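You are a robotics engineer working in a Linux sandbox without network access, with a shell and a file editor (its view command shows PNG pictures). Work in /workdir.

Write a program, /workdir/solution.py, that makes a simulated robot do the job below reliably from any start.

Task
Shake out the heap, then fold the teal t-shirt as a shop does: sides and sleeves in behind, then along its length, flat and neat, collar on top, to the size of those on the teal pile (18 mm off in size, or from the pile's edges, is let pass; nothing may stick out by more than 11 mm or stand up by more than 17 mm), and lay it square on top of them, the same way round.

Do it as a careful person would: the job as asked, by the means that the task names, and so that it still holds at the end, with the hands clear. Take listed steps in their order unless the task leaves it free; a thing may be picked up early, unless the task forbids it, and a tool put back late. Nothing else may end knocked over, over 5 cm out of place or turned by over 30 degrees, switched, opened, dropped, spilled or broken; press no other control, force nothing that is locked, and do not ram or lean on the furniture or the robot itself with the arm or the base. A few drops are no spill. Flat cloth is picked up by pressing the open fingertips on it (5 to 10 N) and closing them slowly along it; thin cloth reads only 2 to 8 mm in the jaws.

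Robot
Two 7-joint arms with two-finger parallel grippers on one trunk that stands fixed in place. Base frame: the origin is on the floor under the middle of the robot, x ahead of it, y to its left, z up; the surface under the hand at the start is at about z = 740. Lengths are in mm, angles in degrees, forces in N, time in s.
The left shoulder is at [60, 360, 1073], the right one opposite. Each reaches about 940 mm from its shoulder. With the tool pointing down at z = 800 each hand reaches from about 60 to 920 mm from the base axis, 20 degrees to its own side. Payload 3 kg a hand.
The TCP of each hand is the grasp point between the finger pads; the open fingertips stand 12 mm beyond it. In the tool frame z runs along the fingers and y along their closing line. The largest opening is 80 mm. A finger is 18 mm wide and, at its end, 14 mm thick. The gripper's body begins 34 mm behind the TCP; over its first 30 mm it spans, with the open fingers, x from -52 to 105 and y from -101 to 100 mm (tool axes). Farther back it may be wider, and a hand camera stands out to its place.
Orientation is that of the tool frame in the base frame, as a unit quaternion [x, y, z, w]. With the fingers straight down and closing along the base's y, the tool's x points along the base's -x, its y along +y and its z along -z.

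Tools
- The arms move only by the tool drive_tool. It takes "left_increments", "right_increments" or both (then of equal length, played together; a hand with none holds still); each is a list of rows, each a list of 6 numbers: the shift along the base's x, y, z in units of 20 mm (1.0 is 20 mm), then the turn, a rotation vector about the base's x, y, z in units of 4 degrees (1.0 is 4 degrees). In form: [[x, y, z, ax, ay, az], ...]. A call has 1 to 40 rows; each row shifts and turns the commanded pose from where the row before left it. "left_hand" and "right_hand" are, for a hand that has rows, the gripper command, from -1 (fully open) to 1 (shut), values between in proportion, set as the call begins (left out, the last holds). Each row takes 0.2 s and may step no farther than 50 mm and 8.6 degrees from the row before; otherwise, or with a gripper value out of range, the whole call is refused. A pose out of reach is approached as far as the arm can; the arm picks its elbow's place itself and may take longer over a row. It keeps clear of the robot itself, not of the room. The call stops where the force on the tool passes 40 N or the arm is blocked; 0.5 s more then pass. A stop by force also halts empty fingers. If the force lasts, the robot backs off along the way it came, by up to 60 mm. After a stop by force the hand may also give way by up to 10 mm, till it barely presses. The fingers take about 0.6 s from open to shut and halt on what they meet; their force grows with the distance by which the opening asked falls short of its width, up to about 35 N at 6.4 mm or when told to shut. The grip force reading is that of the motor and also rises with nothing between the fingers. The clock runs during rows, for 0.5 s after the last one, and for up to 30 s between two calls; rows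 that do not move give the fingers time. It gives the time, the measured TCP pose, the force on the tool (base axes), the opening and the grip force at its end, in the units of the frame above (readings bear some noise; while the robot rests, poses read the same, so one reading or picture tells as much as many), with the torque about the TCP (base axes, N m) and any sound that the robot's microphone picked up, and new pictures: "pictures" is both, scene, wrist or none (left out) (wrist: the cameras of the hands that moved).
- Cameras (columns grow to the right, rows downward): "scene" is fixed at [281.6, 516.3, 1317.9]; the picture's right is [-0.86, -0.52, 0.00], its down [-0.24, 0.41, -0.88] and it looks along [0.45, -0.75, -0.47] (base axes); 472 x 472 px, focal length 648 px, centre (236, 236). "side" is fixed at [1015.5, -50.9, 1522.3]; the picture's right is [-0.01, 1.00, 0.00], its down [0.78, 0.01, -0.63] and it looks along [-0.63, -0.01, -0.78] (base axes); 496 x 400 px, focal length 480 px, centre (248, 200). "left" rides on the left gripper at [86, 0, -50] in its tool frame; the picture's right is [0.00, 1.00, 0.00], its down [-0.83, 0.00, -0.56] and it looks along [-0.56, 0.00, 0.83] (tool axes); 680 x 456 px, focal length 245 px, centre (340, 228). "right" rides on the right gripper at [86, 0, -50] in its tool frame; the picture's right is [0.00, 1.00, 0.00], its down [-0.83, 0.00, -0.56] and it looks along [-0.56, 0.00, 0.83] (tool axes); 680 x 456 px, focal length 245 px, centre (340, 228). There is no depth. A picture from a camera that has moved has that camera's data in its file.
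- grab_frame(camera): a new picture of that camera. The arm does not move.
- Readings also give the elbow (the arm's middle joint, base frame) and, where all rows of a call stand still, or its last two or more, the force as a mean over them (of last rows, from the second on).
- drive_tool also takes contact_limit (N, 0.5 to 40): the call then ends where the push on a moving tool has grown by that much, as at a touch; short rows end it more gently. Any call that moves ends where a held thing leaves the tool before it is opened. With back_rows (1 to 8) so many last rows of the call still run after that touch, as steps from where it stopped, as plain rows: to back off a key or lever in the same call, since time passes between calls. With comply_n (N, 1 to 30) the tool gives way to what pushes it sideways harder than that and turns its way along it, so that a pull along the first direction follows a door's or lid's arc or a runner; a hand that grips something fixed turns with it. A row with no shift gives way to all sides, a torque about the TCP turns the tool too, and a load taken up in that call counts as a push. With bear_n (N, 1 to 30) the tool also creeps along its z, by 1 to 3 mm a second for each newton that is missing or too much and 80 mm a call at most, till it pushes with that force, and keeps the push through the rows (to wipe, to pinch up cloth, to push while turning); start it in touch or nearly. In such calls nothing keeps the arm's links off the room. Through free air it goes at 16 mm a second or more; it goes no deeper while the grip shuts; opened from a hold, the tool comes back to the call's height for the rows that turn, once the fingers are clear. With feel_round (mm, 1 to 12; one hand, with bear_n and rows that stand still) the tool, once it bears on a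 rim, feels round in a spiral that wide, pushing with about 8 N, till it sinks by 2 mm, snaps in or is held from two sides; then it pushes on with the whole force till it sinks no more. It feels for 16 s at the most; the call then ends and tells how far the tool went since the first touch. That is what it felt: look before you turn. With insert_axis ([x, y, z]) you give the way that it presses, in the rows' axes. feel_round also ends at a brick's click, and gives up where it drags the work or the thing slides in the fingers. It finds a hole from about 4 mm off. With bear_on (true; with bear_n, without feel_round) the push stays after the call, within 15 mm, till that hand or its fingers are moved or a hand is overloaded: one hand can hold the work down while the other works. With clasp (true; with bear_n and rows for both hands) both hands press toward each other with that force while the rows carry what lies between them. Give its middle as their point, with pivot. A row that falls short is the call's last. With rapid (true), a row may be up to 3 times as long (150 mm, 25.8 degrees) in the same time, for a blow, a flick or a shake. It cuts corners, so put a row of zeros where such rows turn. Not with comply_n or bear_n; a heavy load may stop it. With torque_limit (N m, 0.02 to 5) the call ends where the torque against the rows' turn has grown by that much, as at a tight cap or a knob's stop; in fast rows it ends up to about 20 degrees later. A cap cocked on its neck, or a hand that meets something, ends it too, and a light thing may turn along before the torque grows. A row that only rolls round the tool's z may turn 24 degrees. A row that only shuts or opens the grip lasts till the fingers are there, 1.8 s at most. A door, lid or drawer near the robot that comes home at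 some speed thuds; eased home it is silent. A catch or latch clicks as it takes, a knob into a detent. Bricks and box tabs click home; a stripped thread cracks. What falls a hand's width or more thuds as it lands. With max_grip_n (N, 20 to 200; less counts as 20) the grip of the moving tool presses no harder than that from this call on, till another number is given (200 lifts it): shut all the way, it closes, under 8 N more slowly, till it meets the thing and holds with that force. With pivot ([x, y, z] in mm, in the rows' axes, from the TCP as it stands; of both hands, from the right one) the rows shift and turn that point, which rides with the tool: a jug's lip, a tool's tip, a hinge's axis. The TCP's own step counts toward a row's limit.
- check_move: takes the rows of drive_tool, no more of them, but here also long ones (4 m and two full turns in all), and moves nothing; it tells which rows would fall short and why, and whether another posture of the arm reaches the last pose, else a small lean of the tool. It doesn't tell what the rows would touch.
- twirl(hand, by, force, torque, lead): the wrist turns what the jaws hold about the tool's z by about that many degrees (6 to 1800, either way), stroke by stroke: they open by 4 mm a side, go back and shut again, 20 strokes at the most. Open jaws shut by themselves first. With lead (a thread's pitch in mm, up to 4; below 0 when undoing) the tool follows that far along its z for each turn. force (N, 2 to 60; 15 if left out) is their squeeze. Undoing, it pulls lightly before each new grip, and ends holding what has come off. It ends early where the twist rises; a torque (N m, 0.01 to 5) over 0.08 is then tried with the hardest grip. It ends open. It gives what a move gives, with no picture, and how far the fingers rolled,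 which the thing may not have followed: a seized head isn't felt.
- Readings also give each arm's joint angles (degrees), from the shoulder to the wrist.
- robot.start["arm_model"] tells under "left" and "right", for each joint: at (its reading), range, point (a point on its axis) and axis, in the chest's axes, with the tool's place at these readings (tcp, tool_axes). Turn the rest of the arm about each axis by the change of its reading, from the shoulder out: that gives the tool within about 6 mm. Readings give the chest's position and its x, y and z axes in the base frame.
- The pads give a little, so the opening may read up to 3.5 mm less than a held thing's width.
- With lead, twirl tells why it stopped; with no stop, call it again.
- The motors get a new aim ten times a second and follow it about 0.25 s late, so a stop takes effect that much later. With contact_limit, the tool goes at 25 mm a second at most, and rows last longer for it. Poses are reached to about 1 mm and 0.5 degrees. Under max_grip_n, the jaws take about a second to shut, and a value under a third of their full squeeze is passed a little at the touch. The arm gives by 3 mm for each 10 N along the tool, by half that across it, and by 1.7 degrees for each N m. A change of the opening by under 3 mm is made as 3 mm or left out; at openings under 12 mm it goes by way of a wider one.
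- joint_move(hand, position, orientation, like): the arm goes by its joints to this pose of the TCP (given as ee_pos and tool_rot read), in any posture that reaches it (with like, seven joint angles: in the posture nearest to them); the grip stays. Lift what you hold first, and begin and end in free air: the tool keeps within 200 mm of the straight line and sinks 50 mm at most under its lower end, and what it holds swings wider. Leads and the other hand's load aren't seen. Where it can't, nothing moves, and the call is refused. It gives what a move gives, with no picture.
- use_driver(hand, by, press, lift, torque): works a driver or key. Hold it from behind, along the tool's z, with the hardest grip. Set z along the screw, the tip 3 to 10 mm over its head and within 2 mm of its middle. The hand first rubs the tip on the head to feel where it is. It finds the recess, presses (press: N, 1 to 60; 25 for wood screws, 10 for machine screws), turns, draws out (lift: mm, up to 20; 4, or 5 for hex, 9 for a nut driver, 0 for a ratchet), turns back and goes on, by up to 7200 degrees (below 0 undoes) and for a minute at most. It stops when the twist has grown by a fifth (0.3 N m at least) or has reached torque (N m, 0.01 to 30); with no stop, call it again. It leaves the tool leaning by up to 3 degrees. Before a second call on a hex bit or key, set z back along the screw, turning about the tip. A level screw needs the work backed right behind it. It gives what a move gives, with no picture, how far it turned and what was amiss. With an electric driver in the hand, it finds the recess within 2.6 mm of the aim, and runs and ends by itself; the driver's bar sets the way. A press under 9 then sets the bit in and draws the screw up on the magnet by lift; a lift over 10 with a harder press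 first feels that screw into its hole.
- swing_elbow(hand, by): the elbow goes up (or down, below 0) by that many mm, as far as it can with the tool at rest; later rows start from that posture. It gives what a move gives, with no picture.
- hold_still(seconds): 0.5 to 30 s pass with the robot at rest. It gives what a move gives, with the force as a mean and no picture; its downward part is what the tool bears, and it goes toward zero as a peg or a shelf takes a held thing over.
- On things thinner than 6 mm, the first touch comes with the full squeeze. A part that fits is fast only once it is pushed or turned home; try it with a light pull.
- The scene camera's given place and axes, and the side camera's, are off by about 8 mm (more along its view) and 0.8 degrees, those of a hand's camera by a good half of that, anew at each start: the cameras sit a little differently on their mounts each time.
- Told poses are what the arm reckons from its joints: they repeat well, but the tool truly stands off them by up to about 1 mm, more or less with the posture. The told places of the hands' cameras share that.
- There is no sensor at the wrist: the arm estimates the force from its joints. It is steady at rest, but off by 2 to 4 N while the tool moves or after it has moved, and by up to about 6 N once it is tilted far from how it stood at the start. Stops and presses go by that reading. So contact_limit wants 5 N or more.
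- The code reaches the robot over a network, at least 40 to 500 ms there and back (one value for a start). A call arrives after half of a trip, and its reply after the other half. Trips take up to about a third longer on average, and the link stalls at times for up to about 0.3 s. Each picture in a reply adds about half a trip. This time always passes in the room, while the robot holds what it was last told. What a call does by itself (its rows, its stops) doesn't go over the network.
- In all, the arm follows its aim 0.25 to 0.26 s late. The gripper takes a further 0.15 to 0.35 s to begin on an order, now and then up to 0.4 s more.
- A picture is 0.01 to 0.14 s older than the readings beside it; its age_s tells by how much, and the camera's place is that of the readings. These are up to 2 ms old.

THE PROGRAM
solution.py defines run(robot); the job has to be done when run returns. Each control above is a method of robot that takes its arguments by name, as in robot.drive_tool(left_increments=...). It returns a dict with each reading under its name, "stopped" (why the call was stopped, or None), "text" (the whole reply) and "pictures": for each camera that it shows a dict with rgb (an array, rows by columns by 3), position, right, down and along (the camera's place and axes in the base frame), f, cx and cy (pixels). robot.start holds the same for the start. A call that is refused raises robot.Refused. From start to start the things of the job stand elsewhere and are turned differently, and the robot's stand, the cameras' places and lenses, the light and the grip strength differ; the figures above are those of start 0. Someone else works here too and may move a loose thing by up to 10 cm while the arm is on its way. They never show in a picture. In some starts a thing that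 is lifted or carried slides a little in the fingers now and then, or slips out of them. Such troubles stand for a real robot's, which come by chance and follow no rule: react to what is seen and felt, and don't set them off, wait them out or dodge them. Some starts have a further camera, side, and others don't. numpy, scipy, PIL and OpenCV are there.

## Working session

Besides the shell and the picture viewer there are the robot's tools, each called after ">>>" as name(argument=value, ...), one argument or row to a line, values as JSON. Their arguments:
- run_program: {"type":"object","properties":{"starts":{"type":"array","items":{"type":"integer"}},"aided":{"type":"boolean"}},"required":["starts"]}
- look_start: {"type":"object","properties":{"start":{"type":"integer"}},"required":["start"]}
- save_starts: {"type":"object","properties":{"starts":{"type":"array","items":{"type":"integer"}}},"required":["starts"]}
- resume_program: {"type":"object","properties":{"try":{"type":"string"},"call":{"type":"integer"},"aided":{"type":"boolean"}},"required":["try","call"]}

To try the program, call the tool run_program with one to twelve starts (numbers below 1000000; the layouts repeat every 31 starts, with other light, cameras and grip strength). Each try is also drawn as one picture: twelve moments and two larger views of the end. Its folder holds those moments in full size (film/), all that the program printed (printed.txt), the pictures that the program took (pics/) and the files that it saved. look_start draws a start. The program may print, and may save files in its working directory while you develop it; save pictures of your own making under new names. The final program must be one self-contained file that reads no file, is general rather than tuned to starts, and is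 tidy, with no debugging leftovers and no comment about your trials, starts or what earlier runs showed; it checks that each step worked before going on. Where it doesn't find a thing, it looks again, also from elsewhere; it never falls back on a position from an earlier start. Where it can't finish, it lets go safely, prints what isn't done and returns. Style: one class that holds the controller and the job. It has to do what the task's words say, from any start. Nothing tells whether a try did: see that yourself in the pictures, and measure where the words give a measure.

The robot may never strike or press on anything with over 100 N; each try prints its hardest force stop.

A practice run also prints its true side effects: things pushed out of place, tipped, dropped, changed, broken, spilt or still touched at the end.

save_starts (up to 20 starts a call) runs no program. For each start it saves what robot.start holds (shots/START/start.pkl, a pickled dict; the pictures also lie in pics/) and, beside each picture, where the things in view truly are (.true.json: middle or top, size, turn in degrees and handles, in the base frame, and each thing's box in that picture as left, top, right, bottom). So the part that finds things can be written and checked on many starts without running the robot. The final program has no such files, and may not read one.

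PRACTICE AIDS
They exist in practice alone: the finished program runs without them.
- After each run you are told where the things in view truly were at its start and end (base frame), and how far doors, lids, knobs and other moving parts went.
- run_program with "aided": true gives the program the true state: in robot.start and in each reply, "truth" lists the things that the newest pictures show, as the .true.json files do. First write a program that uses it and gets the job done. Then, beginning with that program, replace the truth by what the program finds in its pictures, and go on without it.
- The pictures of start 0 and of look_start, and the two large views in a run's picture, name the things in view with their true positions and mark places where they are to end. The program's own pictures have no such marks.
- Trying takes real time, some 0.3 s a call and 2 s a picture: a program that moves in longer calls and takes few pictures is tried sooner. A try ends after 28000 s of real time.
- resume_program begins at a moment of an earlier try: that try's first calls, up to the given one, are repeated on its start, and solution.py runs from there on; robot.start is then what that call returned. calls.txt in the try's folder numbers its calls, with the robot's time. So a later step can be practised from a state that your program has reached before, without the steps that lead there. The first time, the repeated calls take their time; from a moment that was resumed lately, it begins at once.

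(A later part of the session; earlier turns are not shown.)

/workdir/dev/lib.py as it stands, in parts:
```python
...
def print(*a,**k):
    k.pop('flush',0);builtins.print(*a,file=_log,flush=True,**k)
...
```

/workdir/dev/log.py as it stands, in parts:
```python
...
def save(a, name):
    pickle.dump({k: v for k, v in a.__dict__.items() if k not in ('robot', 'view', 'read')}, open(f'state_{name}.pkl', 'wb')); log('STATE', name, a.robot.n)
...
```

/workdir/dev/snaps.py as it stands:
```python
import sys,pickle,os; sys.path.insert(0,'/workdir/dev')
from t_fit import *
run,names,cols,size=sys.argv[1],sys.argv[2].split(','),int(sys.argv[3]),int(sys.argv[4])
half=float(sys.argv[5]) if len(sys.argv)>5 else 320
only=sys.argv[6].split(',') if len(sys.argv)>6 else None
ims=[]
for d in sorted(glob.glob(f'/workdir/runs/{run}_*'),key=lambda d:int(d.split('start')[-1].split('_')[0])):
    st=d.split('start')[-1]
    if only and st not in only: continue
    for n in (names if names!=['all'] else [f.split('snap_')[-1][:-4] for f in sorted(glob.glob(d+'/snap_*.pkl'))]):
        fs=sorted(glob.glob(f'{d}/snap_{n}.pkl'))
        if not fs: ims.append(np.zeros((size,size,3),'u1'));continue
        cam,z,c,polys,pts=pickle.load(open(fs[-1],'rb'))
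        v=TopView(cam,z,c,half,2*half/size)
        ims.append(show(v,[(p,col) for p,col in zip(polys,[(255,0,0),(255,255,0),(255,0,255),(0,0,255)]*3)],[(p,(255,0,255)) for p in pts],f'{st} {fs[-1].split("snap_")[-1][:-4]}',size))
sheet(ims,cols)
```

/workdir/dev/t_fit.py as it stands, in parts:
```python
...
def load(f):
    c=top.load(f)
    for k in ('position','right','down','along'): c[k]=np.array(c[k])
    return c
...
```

```bash
cd /workdir; python3 dev/snaps.py 012 1,2,4 9 170 340; cp /tmp/m.png /tmp/a.png; cat dev/dry.py; sed -n 1,45p runs/012_start0/log.txt | cut -c1-150
```

```text
"""Dry run with a fake robot and scripted cloth, to catch plain errors."""
import sys,os,pickle,inspect,numpy as np,cv2
from scipy.spatial.transform import Rotation as R
sys.path.insert(0,'/workdir')
n=int(sys.argv[1]) if len(sys.argv)>1 else 0
os.makedirs(f'/tmp/dry_start{n}',exist_ok=True); os.chdir(f'/tmp/dry_start{n}'); open('log.txt','w')
import solution as S
class Fake:
    class Refused(Exception): pass
    def __init__(s):
        s.start=pickle.load(open('/workdir/shots/0/start.pkl','rb')); s.r=dict(s.start); s.t=0
        s.w={h:80 for h in S.HANDS}
        rng=np.random.default_rng(0)
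        s.base=np.clip(np.array([205,160,105])*(1+0.5*cv2.GaussianBlur(rng.normal(size=(1600,1600)),(0,0),3)[...,None]),0,255).astype('u1')
        s.base[:,:450]=(120,120,125)
        s.set('heap')
    def set(s,k):
        right=(n//31)%2==0; frame=(660,-90,88) if right else (660,390,-88)
        im=s.base.copy(); px=lambda p:np.round(np.asarray(p)+[0,800]).astype('i4')
        f=np.array(frame,float); pile=np.array([664,-259,5.])
        def draw(f,poly,pr):
            cv2.fillPoly(im,[px(S.place(f,poly))],(60,130,135))
            if pr is not None: cv2.circle(im,tuple(int(a) for a in px(S.place(f,pr))),50,(225,220,215),-1)
        draw(pile,S.box(220,198),(-38,0))
        if k=='heap': draw(np.array([666,30,0.]),[(-90,-60),(60,-90),(100,40),(0,80),(-60,140)],None)
        if k=='line': draw(np.array([600,40,90.]),[(0,0),(100,-50),(450,0),(100,60)],None)
        if k=='diag': draw(np.array([700,-60,120.] if right else [780,350,218.]),np.vstack([S.HALF,[(202,-169),(47,-147),(0,-51)]]),(164,0))
        if k=='flat': draw(f,S.SHIRT,(164,0))
        if k=='one': draw(f-[80,0,2],(S.pattern(None,102) if right else S.pattern(102)),(164,0))
        if k=='two': draw(f-[80,0,2],S.pattern(102,102),(164,0))
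        if k=='packet': draw(np.array([600,270,86.] if right else [580,200,91.]),S.box(230,205),(-40,0))
        if k=='done': draw(pile,S.box(230,205),(-40,0))
        s.im=im
    def pic(s,h):
        Rm=R.from_quat(s.r[h+'_tool_rot']); c=dict(position=np.array(s.r[h+'_ee_pos'])+Rm.apply([86,0,-50]),right=Rm.apply([0,1,0]),down=Rm.apply(S.unit([-.83,0,-.56])),along=Rm.apply(S.unit([-.56,0,.83])),f=245,cx=340,cy=228,age_s=0.05)
        u,v=np.meshgrid(np.arange(680),np.arange(456)); d=S.sight_lines(c,np.c_[u.ravel(),v.ravel()])
        p=c['position']+d*((750-c['position'][2])/np.minimum(d[:,2],-1e-3))[:,None]
        c['rgb']=cv2.remap(s.im,p[:,0].reshape(456,680).astype('f4'),(p[:,1]+800).reshape(456,680).astype('f4'),1); return c
    def drive_tool(s,**k):
        r=s.r=dict(s.r); names=[f.function for f in inspect.stack()]; pics={}; rows=0
        lens={len(k[h+'_increments']) for h in S.HANDS if h+'_increments' in k}; assert len(lens)==1 and 1<=max(lens)<=40,lens
        for h in S.HANDS:
            if h+'_increments' not in k: assert h+'_hand' not in k,'grip without rows'; continue
            for row in k[h+'_increments']:
                m=3 if k.get('rapid') else 1
                assert np.linalg.norm(row[:3])*20<=50*m and np.linalg.norm(row[3:])*4<=8.6*m,row
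                r[h+'_ee_pos']=list(np.array(r[h+'_ee_pos'])+20*np.array(row[:3])); r[h+'_tool_rot']=list((R.from_rotvec(4*np.array(row[3:]),degrees=True)*R.from_quat(r[h+'_tool_rot'])).as_quat())
                if r[h+'_ee_pos'][2]<749: print('LOW',names[2:6],r[h+'_ee_pos'])
            if h+'_hand' in k: r[h+'_width']=max(40*(1-k[h+'_hand']),3.0)
        s.t+=0.2*max(lens)+0.8
        for fn,st in (('diagonal','diag'),('spread','flat'),('fold_first','one'),('fold_second','two'),('fold_length','packet'),('transfer','done')):
            if 'let_go' in names and fn in names: s.set(st)
        if 'shake' in names and 'diagonal' in names and ('right_increments' not in k or 'left_increments' not in k): s.set('line')
        if k.get('pictures'): pics={h:s.pic(h) for h in S.HANDS if h+'_increments' in k}
        r.update(pictures=pics,stopped=None,text='',time_s=round(s.t,1)); return r
    def grab_frame(s,camera): return dict(s.r,pictures={camera:s.pic(camera)})
    def check_move(s,**k): return dict(text='fine')
    def hold_still(s,seconds): return dict(s.r,pictures={})
S.run(Fake())
#1 survey r3 t=1.4 (1.4/3) l:[559, 250, 1200] F[1, 2, 0] w79.9 r:[540, -251, 1200] F[0, 0, 1] w79.9
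      C [588, 115, 755] [641, -96, 753] [773, -46, 746] [681, 106, 749] [217, 141]
      T [593, 38, 742] [651, -20, 745] [642, -76, 741] [625, 103, 741] n [761, -32, 749] 0.18 828.0 
#2 survey r5 t=3.3 (1.9/2) l:[600, 200, 1180] F[1, 0, -1] w79.9 r:[600, -200, 1180] F[0, 0, 0] w79.9
      C [588, 115, 755] [641, -96, 753] [773, -46, 746] [681, 106, 749] [217, 141]
      T [593, 38, 742] [651, -20, 745] [642, -76, 741] [625, 103, 741] n [761, -32, 749] 0.18 828.0 
#3 survey r5 t=5.3 (2.0/2) l:[640, 131, 1000] F[0, 2, 1] w79.9 r:[600, -220, 1000] F[0, -2, 0] w79.9
      C [588, 115, 755] [641, -96, 753] [773, -46, 746] [681, 106, 749] [217, 141]
      T [593, 38, 742] [651, -20, 745] [642, -76, 741] [625, 103, 741] n [761, -32, 749] 0.18 828.0 
#4 survey r4 t=7.1 (1.8/2) l:[600, 200, 1200] F[-1, 1, 1] w79.9 r:[560, -220, 1200] F[0, -2, -2] w79.9
      C [588, 115, 755] [641, -96, 753] [773, -46, 746] [681, 106, 749] [217, 141]
      T [593, 38, 742] [651, -20, 745] [642, -76, 741] [625, 103, 741] n [761, -32, 749] 0.18 828.0 
pile [ 650.99882711 -270.27330769    6.17092803] [221.04617352 199.14275245] edge [449.5   0.    0. ] work [675.         373.60178469 -90.        ] st
#5 look/diagonal r4 t=10.5 (3.4/3) l:[591, 4, 982] F[-1, 3, 2] w79.9 r:[469, -400, 1020] F[-1, 0, 1] w79.9
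      C [588, 115, 755] [641, -96, 753] [773, -46, 746] [681, 106, 749] [217, 141]
      T [593, 38, 742] [651, -20, 745] [642, -76, 741] [625, 103, 741] n [761, -32, 749] 0.18 828.0 
#6 pinch/diagonal r6 t=12.7 (2.2/3) l:[609, 106, 780] F[1, 2, 1] w79.9
#7 pinch/diagonal r2 t=13.8 (1.1/6) l:[609, 106, 756] F[0, 2, 0] w79.9
#8 pinch/diagonal r1 t=17.1 (3.3/25) l:[610, 105, 754] F[-2, 1, 7] w4.6
#9 diagonal r9 t=19.6 (2.5/25) l:[599, 82, 1298] F[1, 2, -1] w4.3
#10 shake/diagonal r2 t=21.0 (1.4/10) l:[598, 81, 1298] F[1, 1, 0] w4.3
#11 diagonal r16 t=25.0 (4.0/31) l:[598, 520, 798] F[0, 1, 0] w3.8
#12 look/diagonal r6 t=27.1 (2.1/16) r:[525, 86, 982] F[0, -2, -3] w79.9
      C [589, 519, 813] [552, 98, 759] [701, 88, 747] [654, 520, 777] [422, 149]
      T [552, 368, 741] [553, 105, 742] [701, 88, 747] [612, 521, 786] n [617, 314, 742] 0.39 824.0 
#13 pinch/diagonal r8 t=29.7 (2.6/19) r:[691, 99, 780] F[0, -1, 0] w64.0
#14 pinch/diagonal r2 t=30.8 (1.1/8) r:[692, 99, 756] F[0, -1, 0] w64.0
#15 pinch/diagonal r1 t=36.5 (5.7/37) r:[693, 99, 754] F[-1, 0, 7] w4.3
#16 diagonal r9 t=39.0 (2.5/23) l:[648, 392, 1178] F[0, 2, 0] w3.5 r:[649, -95, 1179] F[-1, 1, 1] w4.3
#17 shake/diagonal r4 t=40.6 (1.6/13) l:[650, 394, 1176] F[2, 1, -2] w3.5 r:[651, -94, 1178] F[1, 0, -3] w4.3
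#18 diagonal r16 t=44.9 (4.3/37) l:[499, 377, 761] F[0, 2, 1] w3.5 r:[499, -95, 761] F[0, 0, 0] w4.3
#19 let_go/diagonal r1 t=46.7 (1.8/14) l:[499, 377, 761] F[0, 2, 1] w69.9
#20 let_go/diagonal r2 t=47.8 (1.1/8) l:[499, 378, 851] F[1, 2, 0] w69.9
#21 look/see_shirt r5 t=50.2 (2.4/16) l:[573, 176, 1170] F[0, 1, 1] w79.9
      C [494, 383, 750] [501, -111, 758] [835, 24, 748] [806, 370, 742] [494, 360]
      T [806, 370, 742] [833, 34, 743] [501, -103, 763] [522, 383, 741] n [631, 139, 746] 0.68 775.0 
fit 0.5412026726057907 [347.07279954 156.00363153   4.65210952] False
#22 pinch/spread r8 t=53.6 (3.4/23) l:[415, 273, 778] F[0, 1, 1] w44.0
#23 pinch/spread r2 t=54.7 (1.1/7) l:[415, 272, 755] F[-1, 1, 2] w44.0
#24 pinch/spread r1 t=56.5 (1.8/10) l:[415, 272, 754] F[0, 2, 0] w0.0
#25 spread r3 t=58.7 (2.2/15) l:[416, 272, 875] F[0, 0, -1] w0.0 r:[498, -95, 880] F[-1, -1, 0] w4.3
#26 lay/spread r12 t=61.8 (3.1/25) l:[366, 320, 1162] F[0, 0, 0] w0.0 r:[396, -96, 1159] F[0, -2, -1] w4.3
#27 lay/spread r1 t=62.7 (0.9/7) l:[367, 320, 1192] F[0, 1, 0] w0.0 r:[396, -96, 1189] F[1, 1, 0] w4.3
#28 shake/lay r4 t=64.9 (2.2/17) l:[366, 320, 1192] F[0, 1, 2] w0.0 r:[397, -96, 1188] F[-1, 0, 0] w4.3
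#29 lay/spread r18 t=69.5 (4.6/44) l:[790, 314, 764] F[0, 2, 0] w0.0 r:[818, -89, 761] F[-1, -1, 2] w4.3
```

View /tmp/a.png

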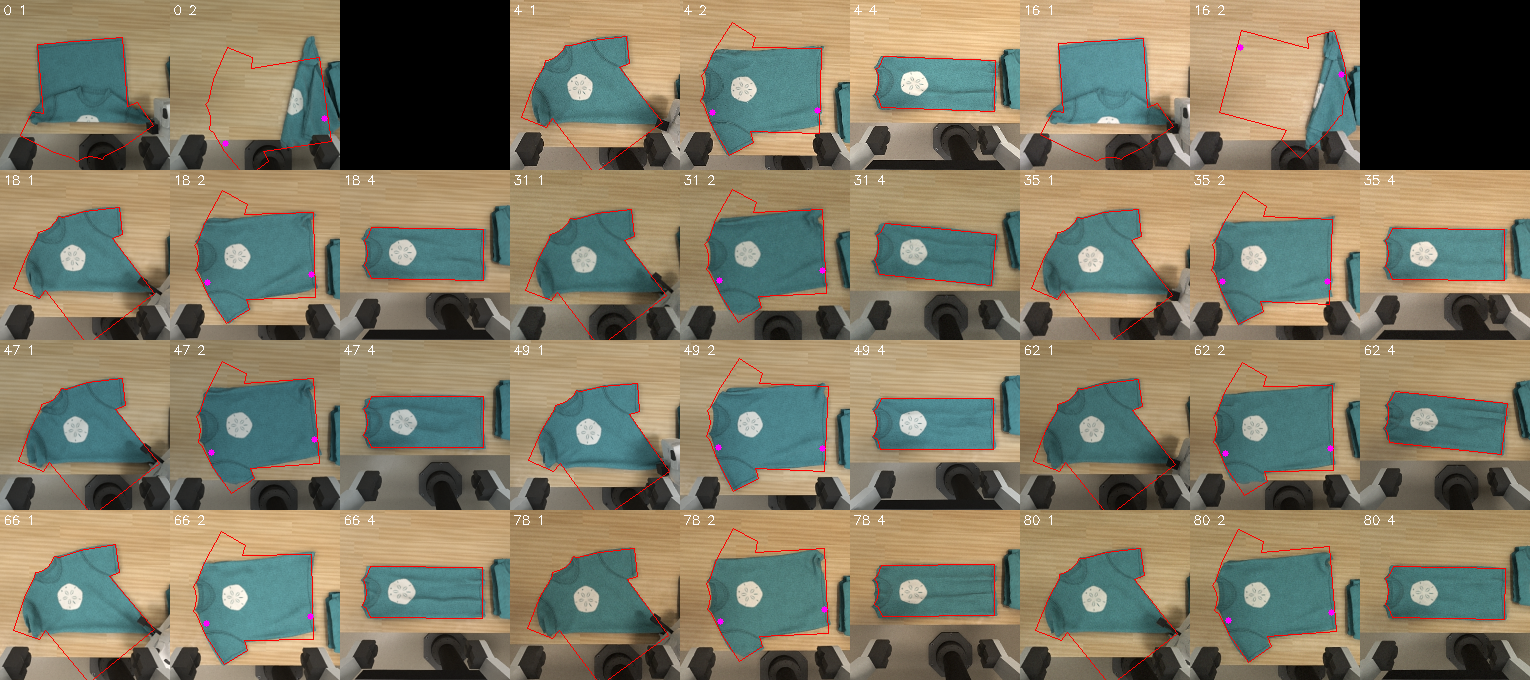

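```bash
cd /workdir; python3 - <<'EOF'
import json,glob,pickle,numpy as np
for i in range(20):
    th={}
    for f in glob.glob(f'shots/{i}/pics/*.true.json'):
        for t in json.load(open(f))['things']: th[(t['name'],tuple(t['centre']))]=t
    s=pickle.load(open(f'shots/{i}/start.pkl','rb'))
    print(i,[ (k[0][:6],[int(a) for a in k[1]],t.get('yaw'),t.get('size')) for k,t in sorted(th.items(),key=lambda kv:-kv[0][1][2])], s['chest position'])
EOF
python3 - <<'EOF'
from PIL import Image
import glob
fs=[f for f in sorted(glob.glob('/workdir/runs/006_start7/pics/*.png'))]
print(fs)
W=Image.new('RGB',(1360,912))
for i,f in enumerate([f for f in fs if 'left' in f or 'right' in f][-4:]): W.paste(Image.open(f),(680*(i%2),456*(i//2)))
W.save('/tmp/m.png')
EOF
cat runs/006_start7/log.txt 2>/dev/null| head
```

```text
0 [('folded', [652, -269, 771], -82.0, [215.0, 244.0, 21.0]), ('teal t', [666, 7, 770], None, None), ('folded', [664, -259, 750], -85.0, [215.0, 244.0, 21.0])] [0.2, 0.1, 1073.0]
1 [('folded', [476, -321, 771], -90.0, [215.0, 244.0, 21.0]), ('teal t', [431, -31, 770], None, None), ('folded', [485, -317, 750], -92.0, [215.0, 244.0, 21.0])] [-0.1, -0.1, 1073.1]
2 [('folded', [648, -283, 771], -81.0, [215.0, 244.0, 21.0]), ('teal t', [666, 5, 770], None, None), ('folded', [660, -271, 750], -83.0, [215.0, 244.0, 21.0])] [-0.0, 0.1, 1072.7]
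3 [('folded', [576, -276, 771], -83.0, [215.0, 244.0, 21.0]), ('teal t', [511, 6, 770], None, None), ('folded', [588, -266, 750], -86.0, [215.0, 244.0, 21.0])] [-0.1, 0.2, 1073.0]
4 [('folded', [524, -158, 771], -89.0, [215.0, 244.0, 21.0]), ('teal t', [600, 162, 770], None, None), ('folded', [532, -153, 750], -91.0, [215.0, 244.0, 21.0])] [-0.2, 0.0, 1073.1]
5 [('folded', [656, -280, 771], -100.0, [215.0, 244.0, 21.0]), ('teal t', [675, -41, 770], None, None), ('folded', [665, -284, 750], -102.0, [215.0, 244.0, 21.0])] [0.1, -0.2, 1073.1]
6 [('folded', [586, -384, 771], -98.0, [215.0, 244.0, 21.0]), ('teal t', [644, -69, 770], None, None), ('folded', [596, -388, 750], -101.0, [215.0, 244.0, 21.0])] [-0.1, 0.1, 1072.9]
7 [('folded', [526, -219, 771], -138.0, [215.0, 244.0, 21.0]), ('teal t', [707, -8, 770], None, None), ('folded', [533, -225, 750], -140.0, [215.0, 244.0, 21.0])] [-0.1, -0.2, 1073.1]
8 [('folded', [545, -282, 771], -83.0, [215.0, 244.0, 21.0]), ('teal t', [498, -17, 770], None, None), ('folded', [557, -272, 750], -86.0, [215.0, 244.0, 21.0])] [-0.0, -0.1, 1073.1]
9 [('folded', [633, -215, 771], -91.0, [215.0, 244.0, 21.0]), ('teal t', [670, 53, 770], None, None), ('folded', [642, -212, 750], -93.0, [215.0, 244.0, 21.0])] [-0.1, 0.1, 1073.1]
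10 [('folded', [525, -174, 771], -87.0, [215.0, 244.0, 21.0]), ('teal t', [539, 95, 770], None, None), ('folded', [535, -168, 750], -90.0, [215.0, 244.0, 21.0])] [-0.1, -0.1, 1073.0]
11 [('folded', [680, -226, 771], -80.0, [215.0, 244.0, 21.0]), ('teal t', [660, 63, 770], None, None), ('folded', [692, -214, 750], -83.0, [215.0, 244.0, 21.0])] [0.1, 0.2, 1072.9]
12 [('folded', [612, -330, 771], -83.0, [215.0, 244.0, 21.0]), ('teal t', [683, -41, 770], None, None), ('folded', [624, -320, 750], -86.0, [215.0, 244.0, 21.0])] [-0.1, 0.0, 1073.2]
13 [('folded', [773, -313, 771], -98.0, [215.0, 244.0, 21.0]), ('teal t', [684, -28, 770], None, None)] [0.2, -0.1, 1072.9]
14 [('folded', [720, -341, 771], -89.0, [215.0, 244.0, 21.0]), ('teal t', [678, -37, 770], None, None), ('folded', [728, -337, 750], -92.0, [215.0, 244.0, 21.0])] [0.1, -0.1, 1073.1]
15 [('folded', [582, -354, 771], -91.0, [215.0, 244.0, 21.0]), ('teal t', [546, -63, 770], None, None), ('folded', [591, -352, 750], -94.0, [215.0, 244.0, 21.0])] [0.1, -0.1, 1073.0]
16 [('folded', [621, -215, 771], -93.0, [215.0, 244.0, 21.0]), ('teal t', [617, 8, 770], None, None), ('folded', [630, -215, 750], -96.0, [215.0, 244.0, 21.0])] [0.1, -0.0, 1073.0]
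17 [('folded', [679, -209, 771], -93.0, [215.0, 244.0, 21.0]), ('teal t', [645, 54, 770], None, None), ('folded', [689, -209, 750], -96.0, [215.0, 244.0, 21.0])] [0.2, -0.2, 1073.0]
18 [('folded', [572, -134, 771], -91.0, [215.0, 244.0, 21.0]), ('teal t', [594, 110, 770], None, None), ('folded', [581, -131, 750], -93.0, [215.0, 244.0, 21.0])] [0.1, 0.0, 1073.0]
19 [('folded', [592, -371, 771], -81.0, [215.0, 244.0, 21.0]), ('teal t', [673, -84, 770], None, None), ('folded', [604, -359, 750], -84.0, [215.0, 244.0, 21.0])] [-0.2, -0.0, 1072.9]
['/workdir/runs/006_start7/pics/000_left.png', '/workdir/runs/006_start7/pics/000_right.png', '/workdir/runs/006_start7/pics/000_scene.png', '/workdir/runs/006_start7/pics/000_side.png', '/workdir/runs/006_start7/pics/001_left.png', '/workdir/runs/006_start7/pics/001_right.png', '/workdir/runs/006_start7/pics/002_left.png', '/workdir/runs/006_start7/pics/002_right.png', '/workdir/runs/006_start7/pics/003_left.png', '/workdir/runs/006_start7/pics/003_right.png', '/workdir/runs/006_start7/pics/005_left.png', '/workdir/runs/006_start7/pics/005_right.png', '/workdir/runs/006_start7/pics/006_left.png', '/workdir/runs/006_start7/pics/006_right.png']
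#1 shot r3 t=1.4 (1.4/1) l:[560, 250, 1200] F[3, -2, -1] w80.0 r:[539, -250, 1200] F[0, 0, 1] w80.0
#2 shot r5 t=3.2 (1.8/2) l:[600, 200, 1180] F[1, 0, 0] w80.0 r:[600, -200, 1180] F[-2, 0, 1] w80.0
#3 shot r5 t=5.1 (1.9/2) l:[600, 200, 1200] F[2, 0, 1] w80.0 r:[560, -220, 1200] F[0, -1, -2] w80.0
#4 shot r4 t=6.9 (1.8/2) l:[640, 130, 1000] F[-1, 0, 1] w80.0 r:[600, -220, 1000] F[0, 0, 0] w80.0
#5 shot r5 t=8.8 (1.9/2) l:[600, 200, 950] F[1, 0, 1] w80.0 r:[650, -250, 950] F[0, 0, 0] w80.0
```

View /tmp/m.png

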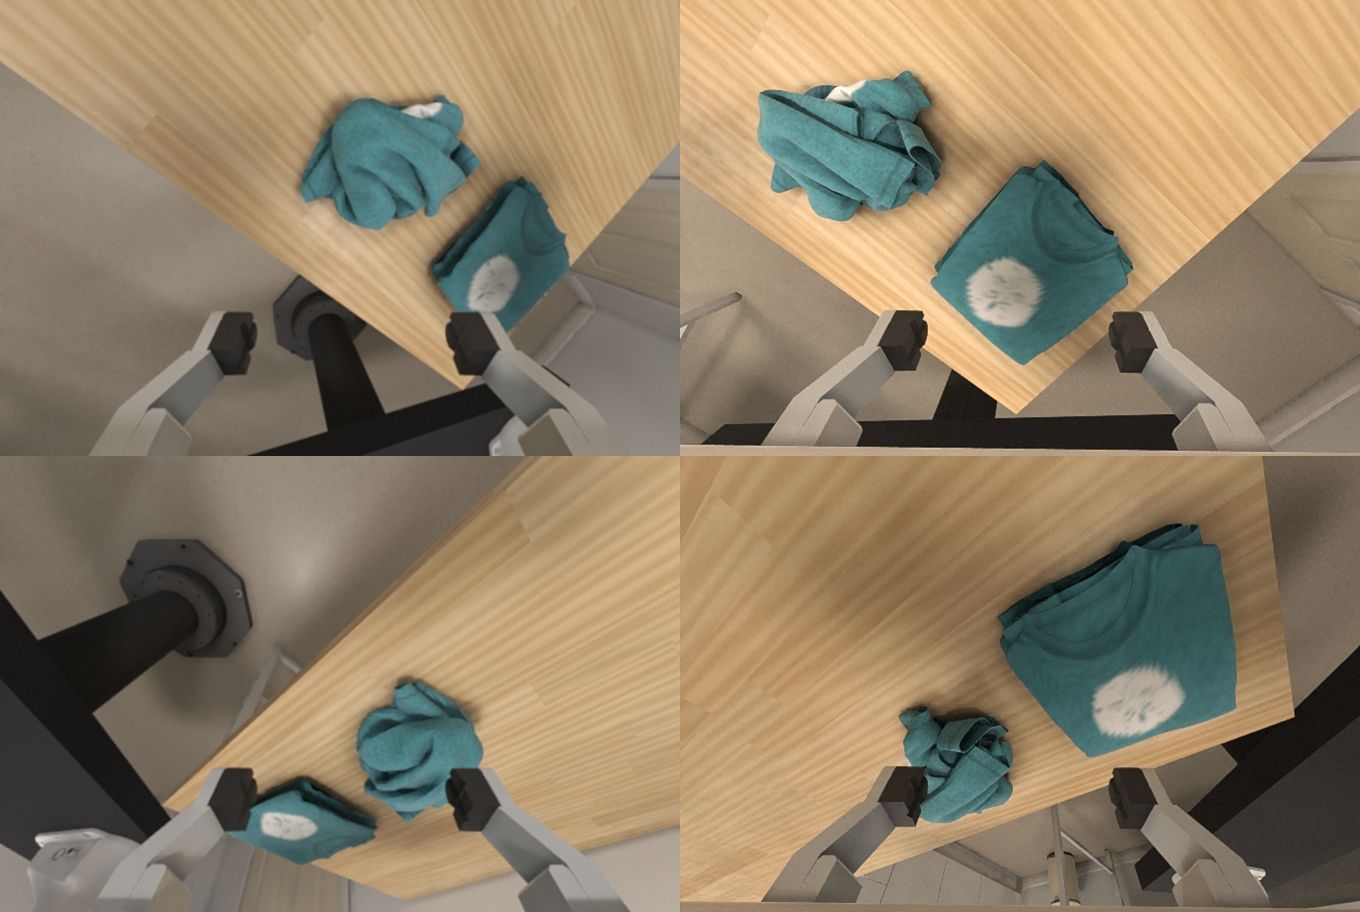

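```bash
cd /workdir; grep -n -A14 "def plan" dev/job_012.py; grep -h "^pile" runs/012_start{0,18,4,16}/log.txt; cat runs/012_start18/printed.txt | head; python3 - <<'EOF'
import pickle
s=pickle.load(open('/workdir/shots/0/start.pkl','rb')); print(s.keys()); print(s['arm_model']['left']['range'])
EOF
```

```text
122:    def plan(self):
123-        self.near = self.edge[:2] @ ray(self.edge[2])
124-        self.hem_side = max(local(self.edge, place(self.pile, box(*self.pile_size)))[:, 1].max() + 55, -130)
125-        self.depth = max(200, 600 - self.near)
126-        self.far = 850 - self.near
127-        self.work = np.r_[self.at(np.clip(285, 560 - self.near, 675 - self.near), self.hem_side + 478), self.edge[2] - 90]
128-        pile_side = local(self.edge, place(self.pile, box(*self.pile_size)))[:, 1].max()
129-        for skew in range(16, -1, -2):
130-            corner = self.at(max(20, 400 - self.near), max(pile_side + 35, -170) + 204 * np.sin(np.radians(skew)))
131-            self.strip = np.r_[place(np.r_[corner, self.edge[2] - 90 - skew], (-478, 102)), self.edge[2] - 90 - skew]
132-            if np.linalg.norm(place(self.strip, (239, 90)) - self.shoulder["right"][:2]) < 790:
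133-                break
134-
135-    def diagonal(self, middle):
136-        outline = self.shirt_outline(self.look("left", middle, 330, z=10))
pile [ 650.99882711 -270.27330769    6.17092803] [221.04617352 199.14275245] edge [449.5   0.    0. ] work [675.         373.60178469 -90.        ] strip [620.90583877 361.64515393 -96.        ]
pile [ 572.06048165 -136.78392119   -2.55574218] [224.40949801 197.11892477] edge [347.48676826  -3.03247109  -0.5       ] work [636.87177251 498.19569164 -90.5       ] strip [506.20221084 479.33526606 -90.5       ]
pile [ 522.98448561 -157.4783855    -0.81912669] [226.38679439 197.55081158] edge [347.48676826  -3.03247109  -0.5       ] work [636.66025337 473.95799831 -90.5       ] strip [505.9906917  455.09757273 -90.5       ]
pile [ 621.03517768 -215.10584831   -5.06274306] [223.8944007  199.93363007] edge [449.5   0.    0. ] work [675.         427.34992147 -90.        ] strip [571.5        407.34992147 -90.        ]
dict_keys(['stopped', 'text', 'time_s', 'left_ee_pos', 'left_tool_rot', 'left_contact_force', 'left_moment', 'left_width', 'left_grasp_force', 'left_joint angles', 'left_elbow', 'right_ee_pos', 'right_tool_rot', 'right_contact_force', 'right_moment', 'right_width', 'right_grasp_force', 'right_joint angles', 'right_elbow', 'chest position', 'chest axes', 'pictures', 'arm_model'])
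[[-164.0, 164.0], [-99.0, 99.0], [-164.0, 164.0], [6.0, 174.0], [-164.0, 164.0], [-33.0, 179.0], [-209.0, 119.0]]
```

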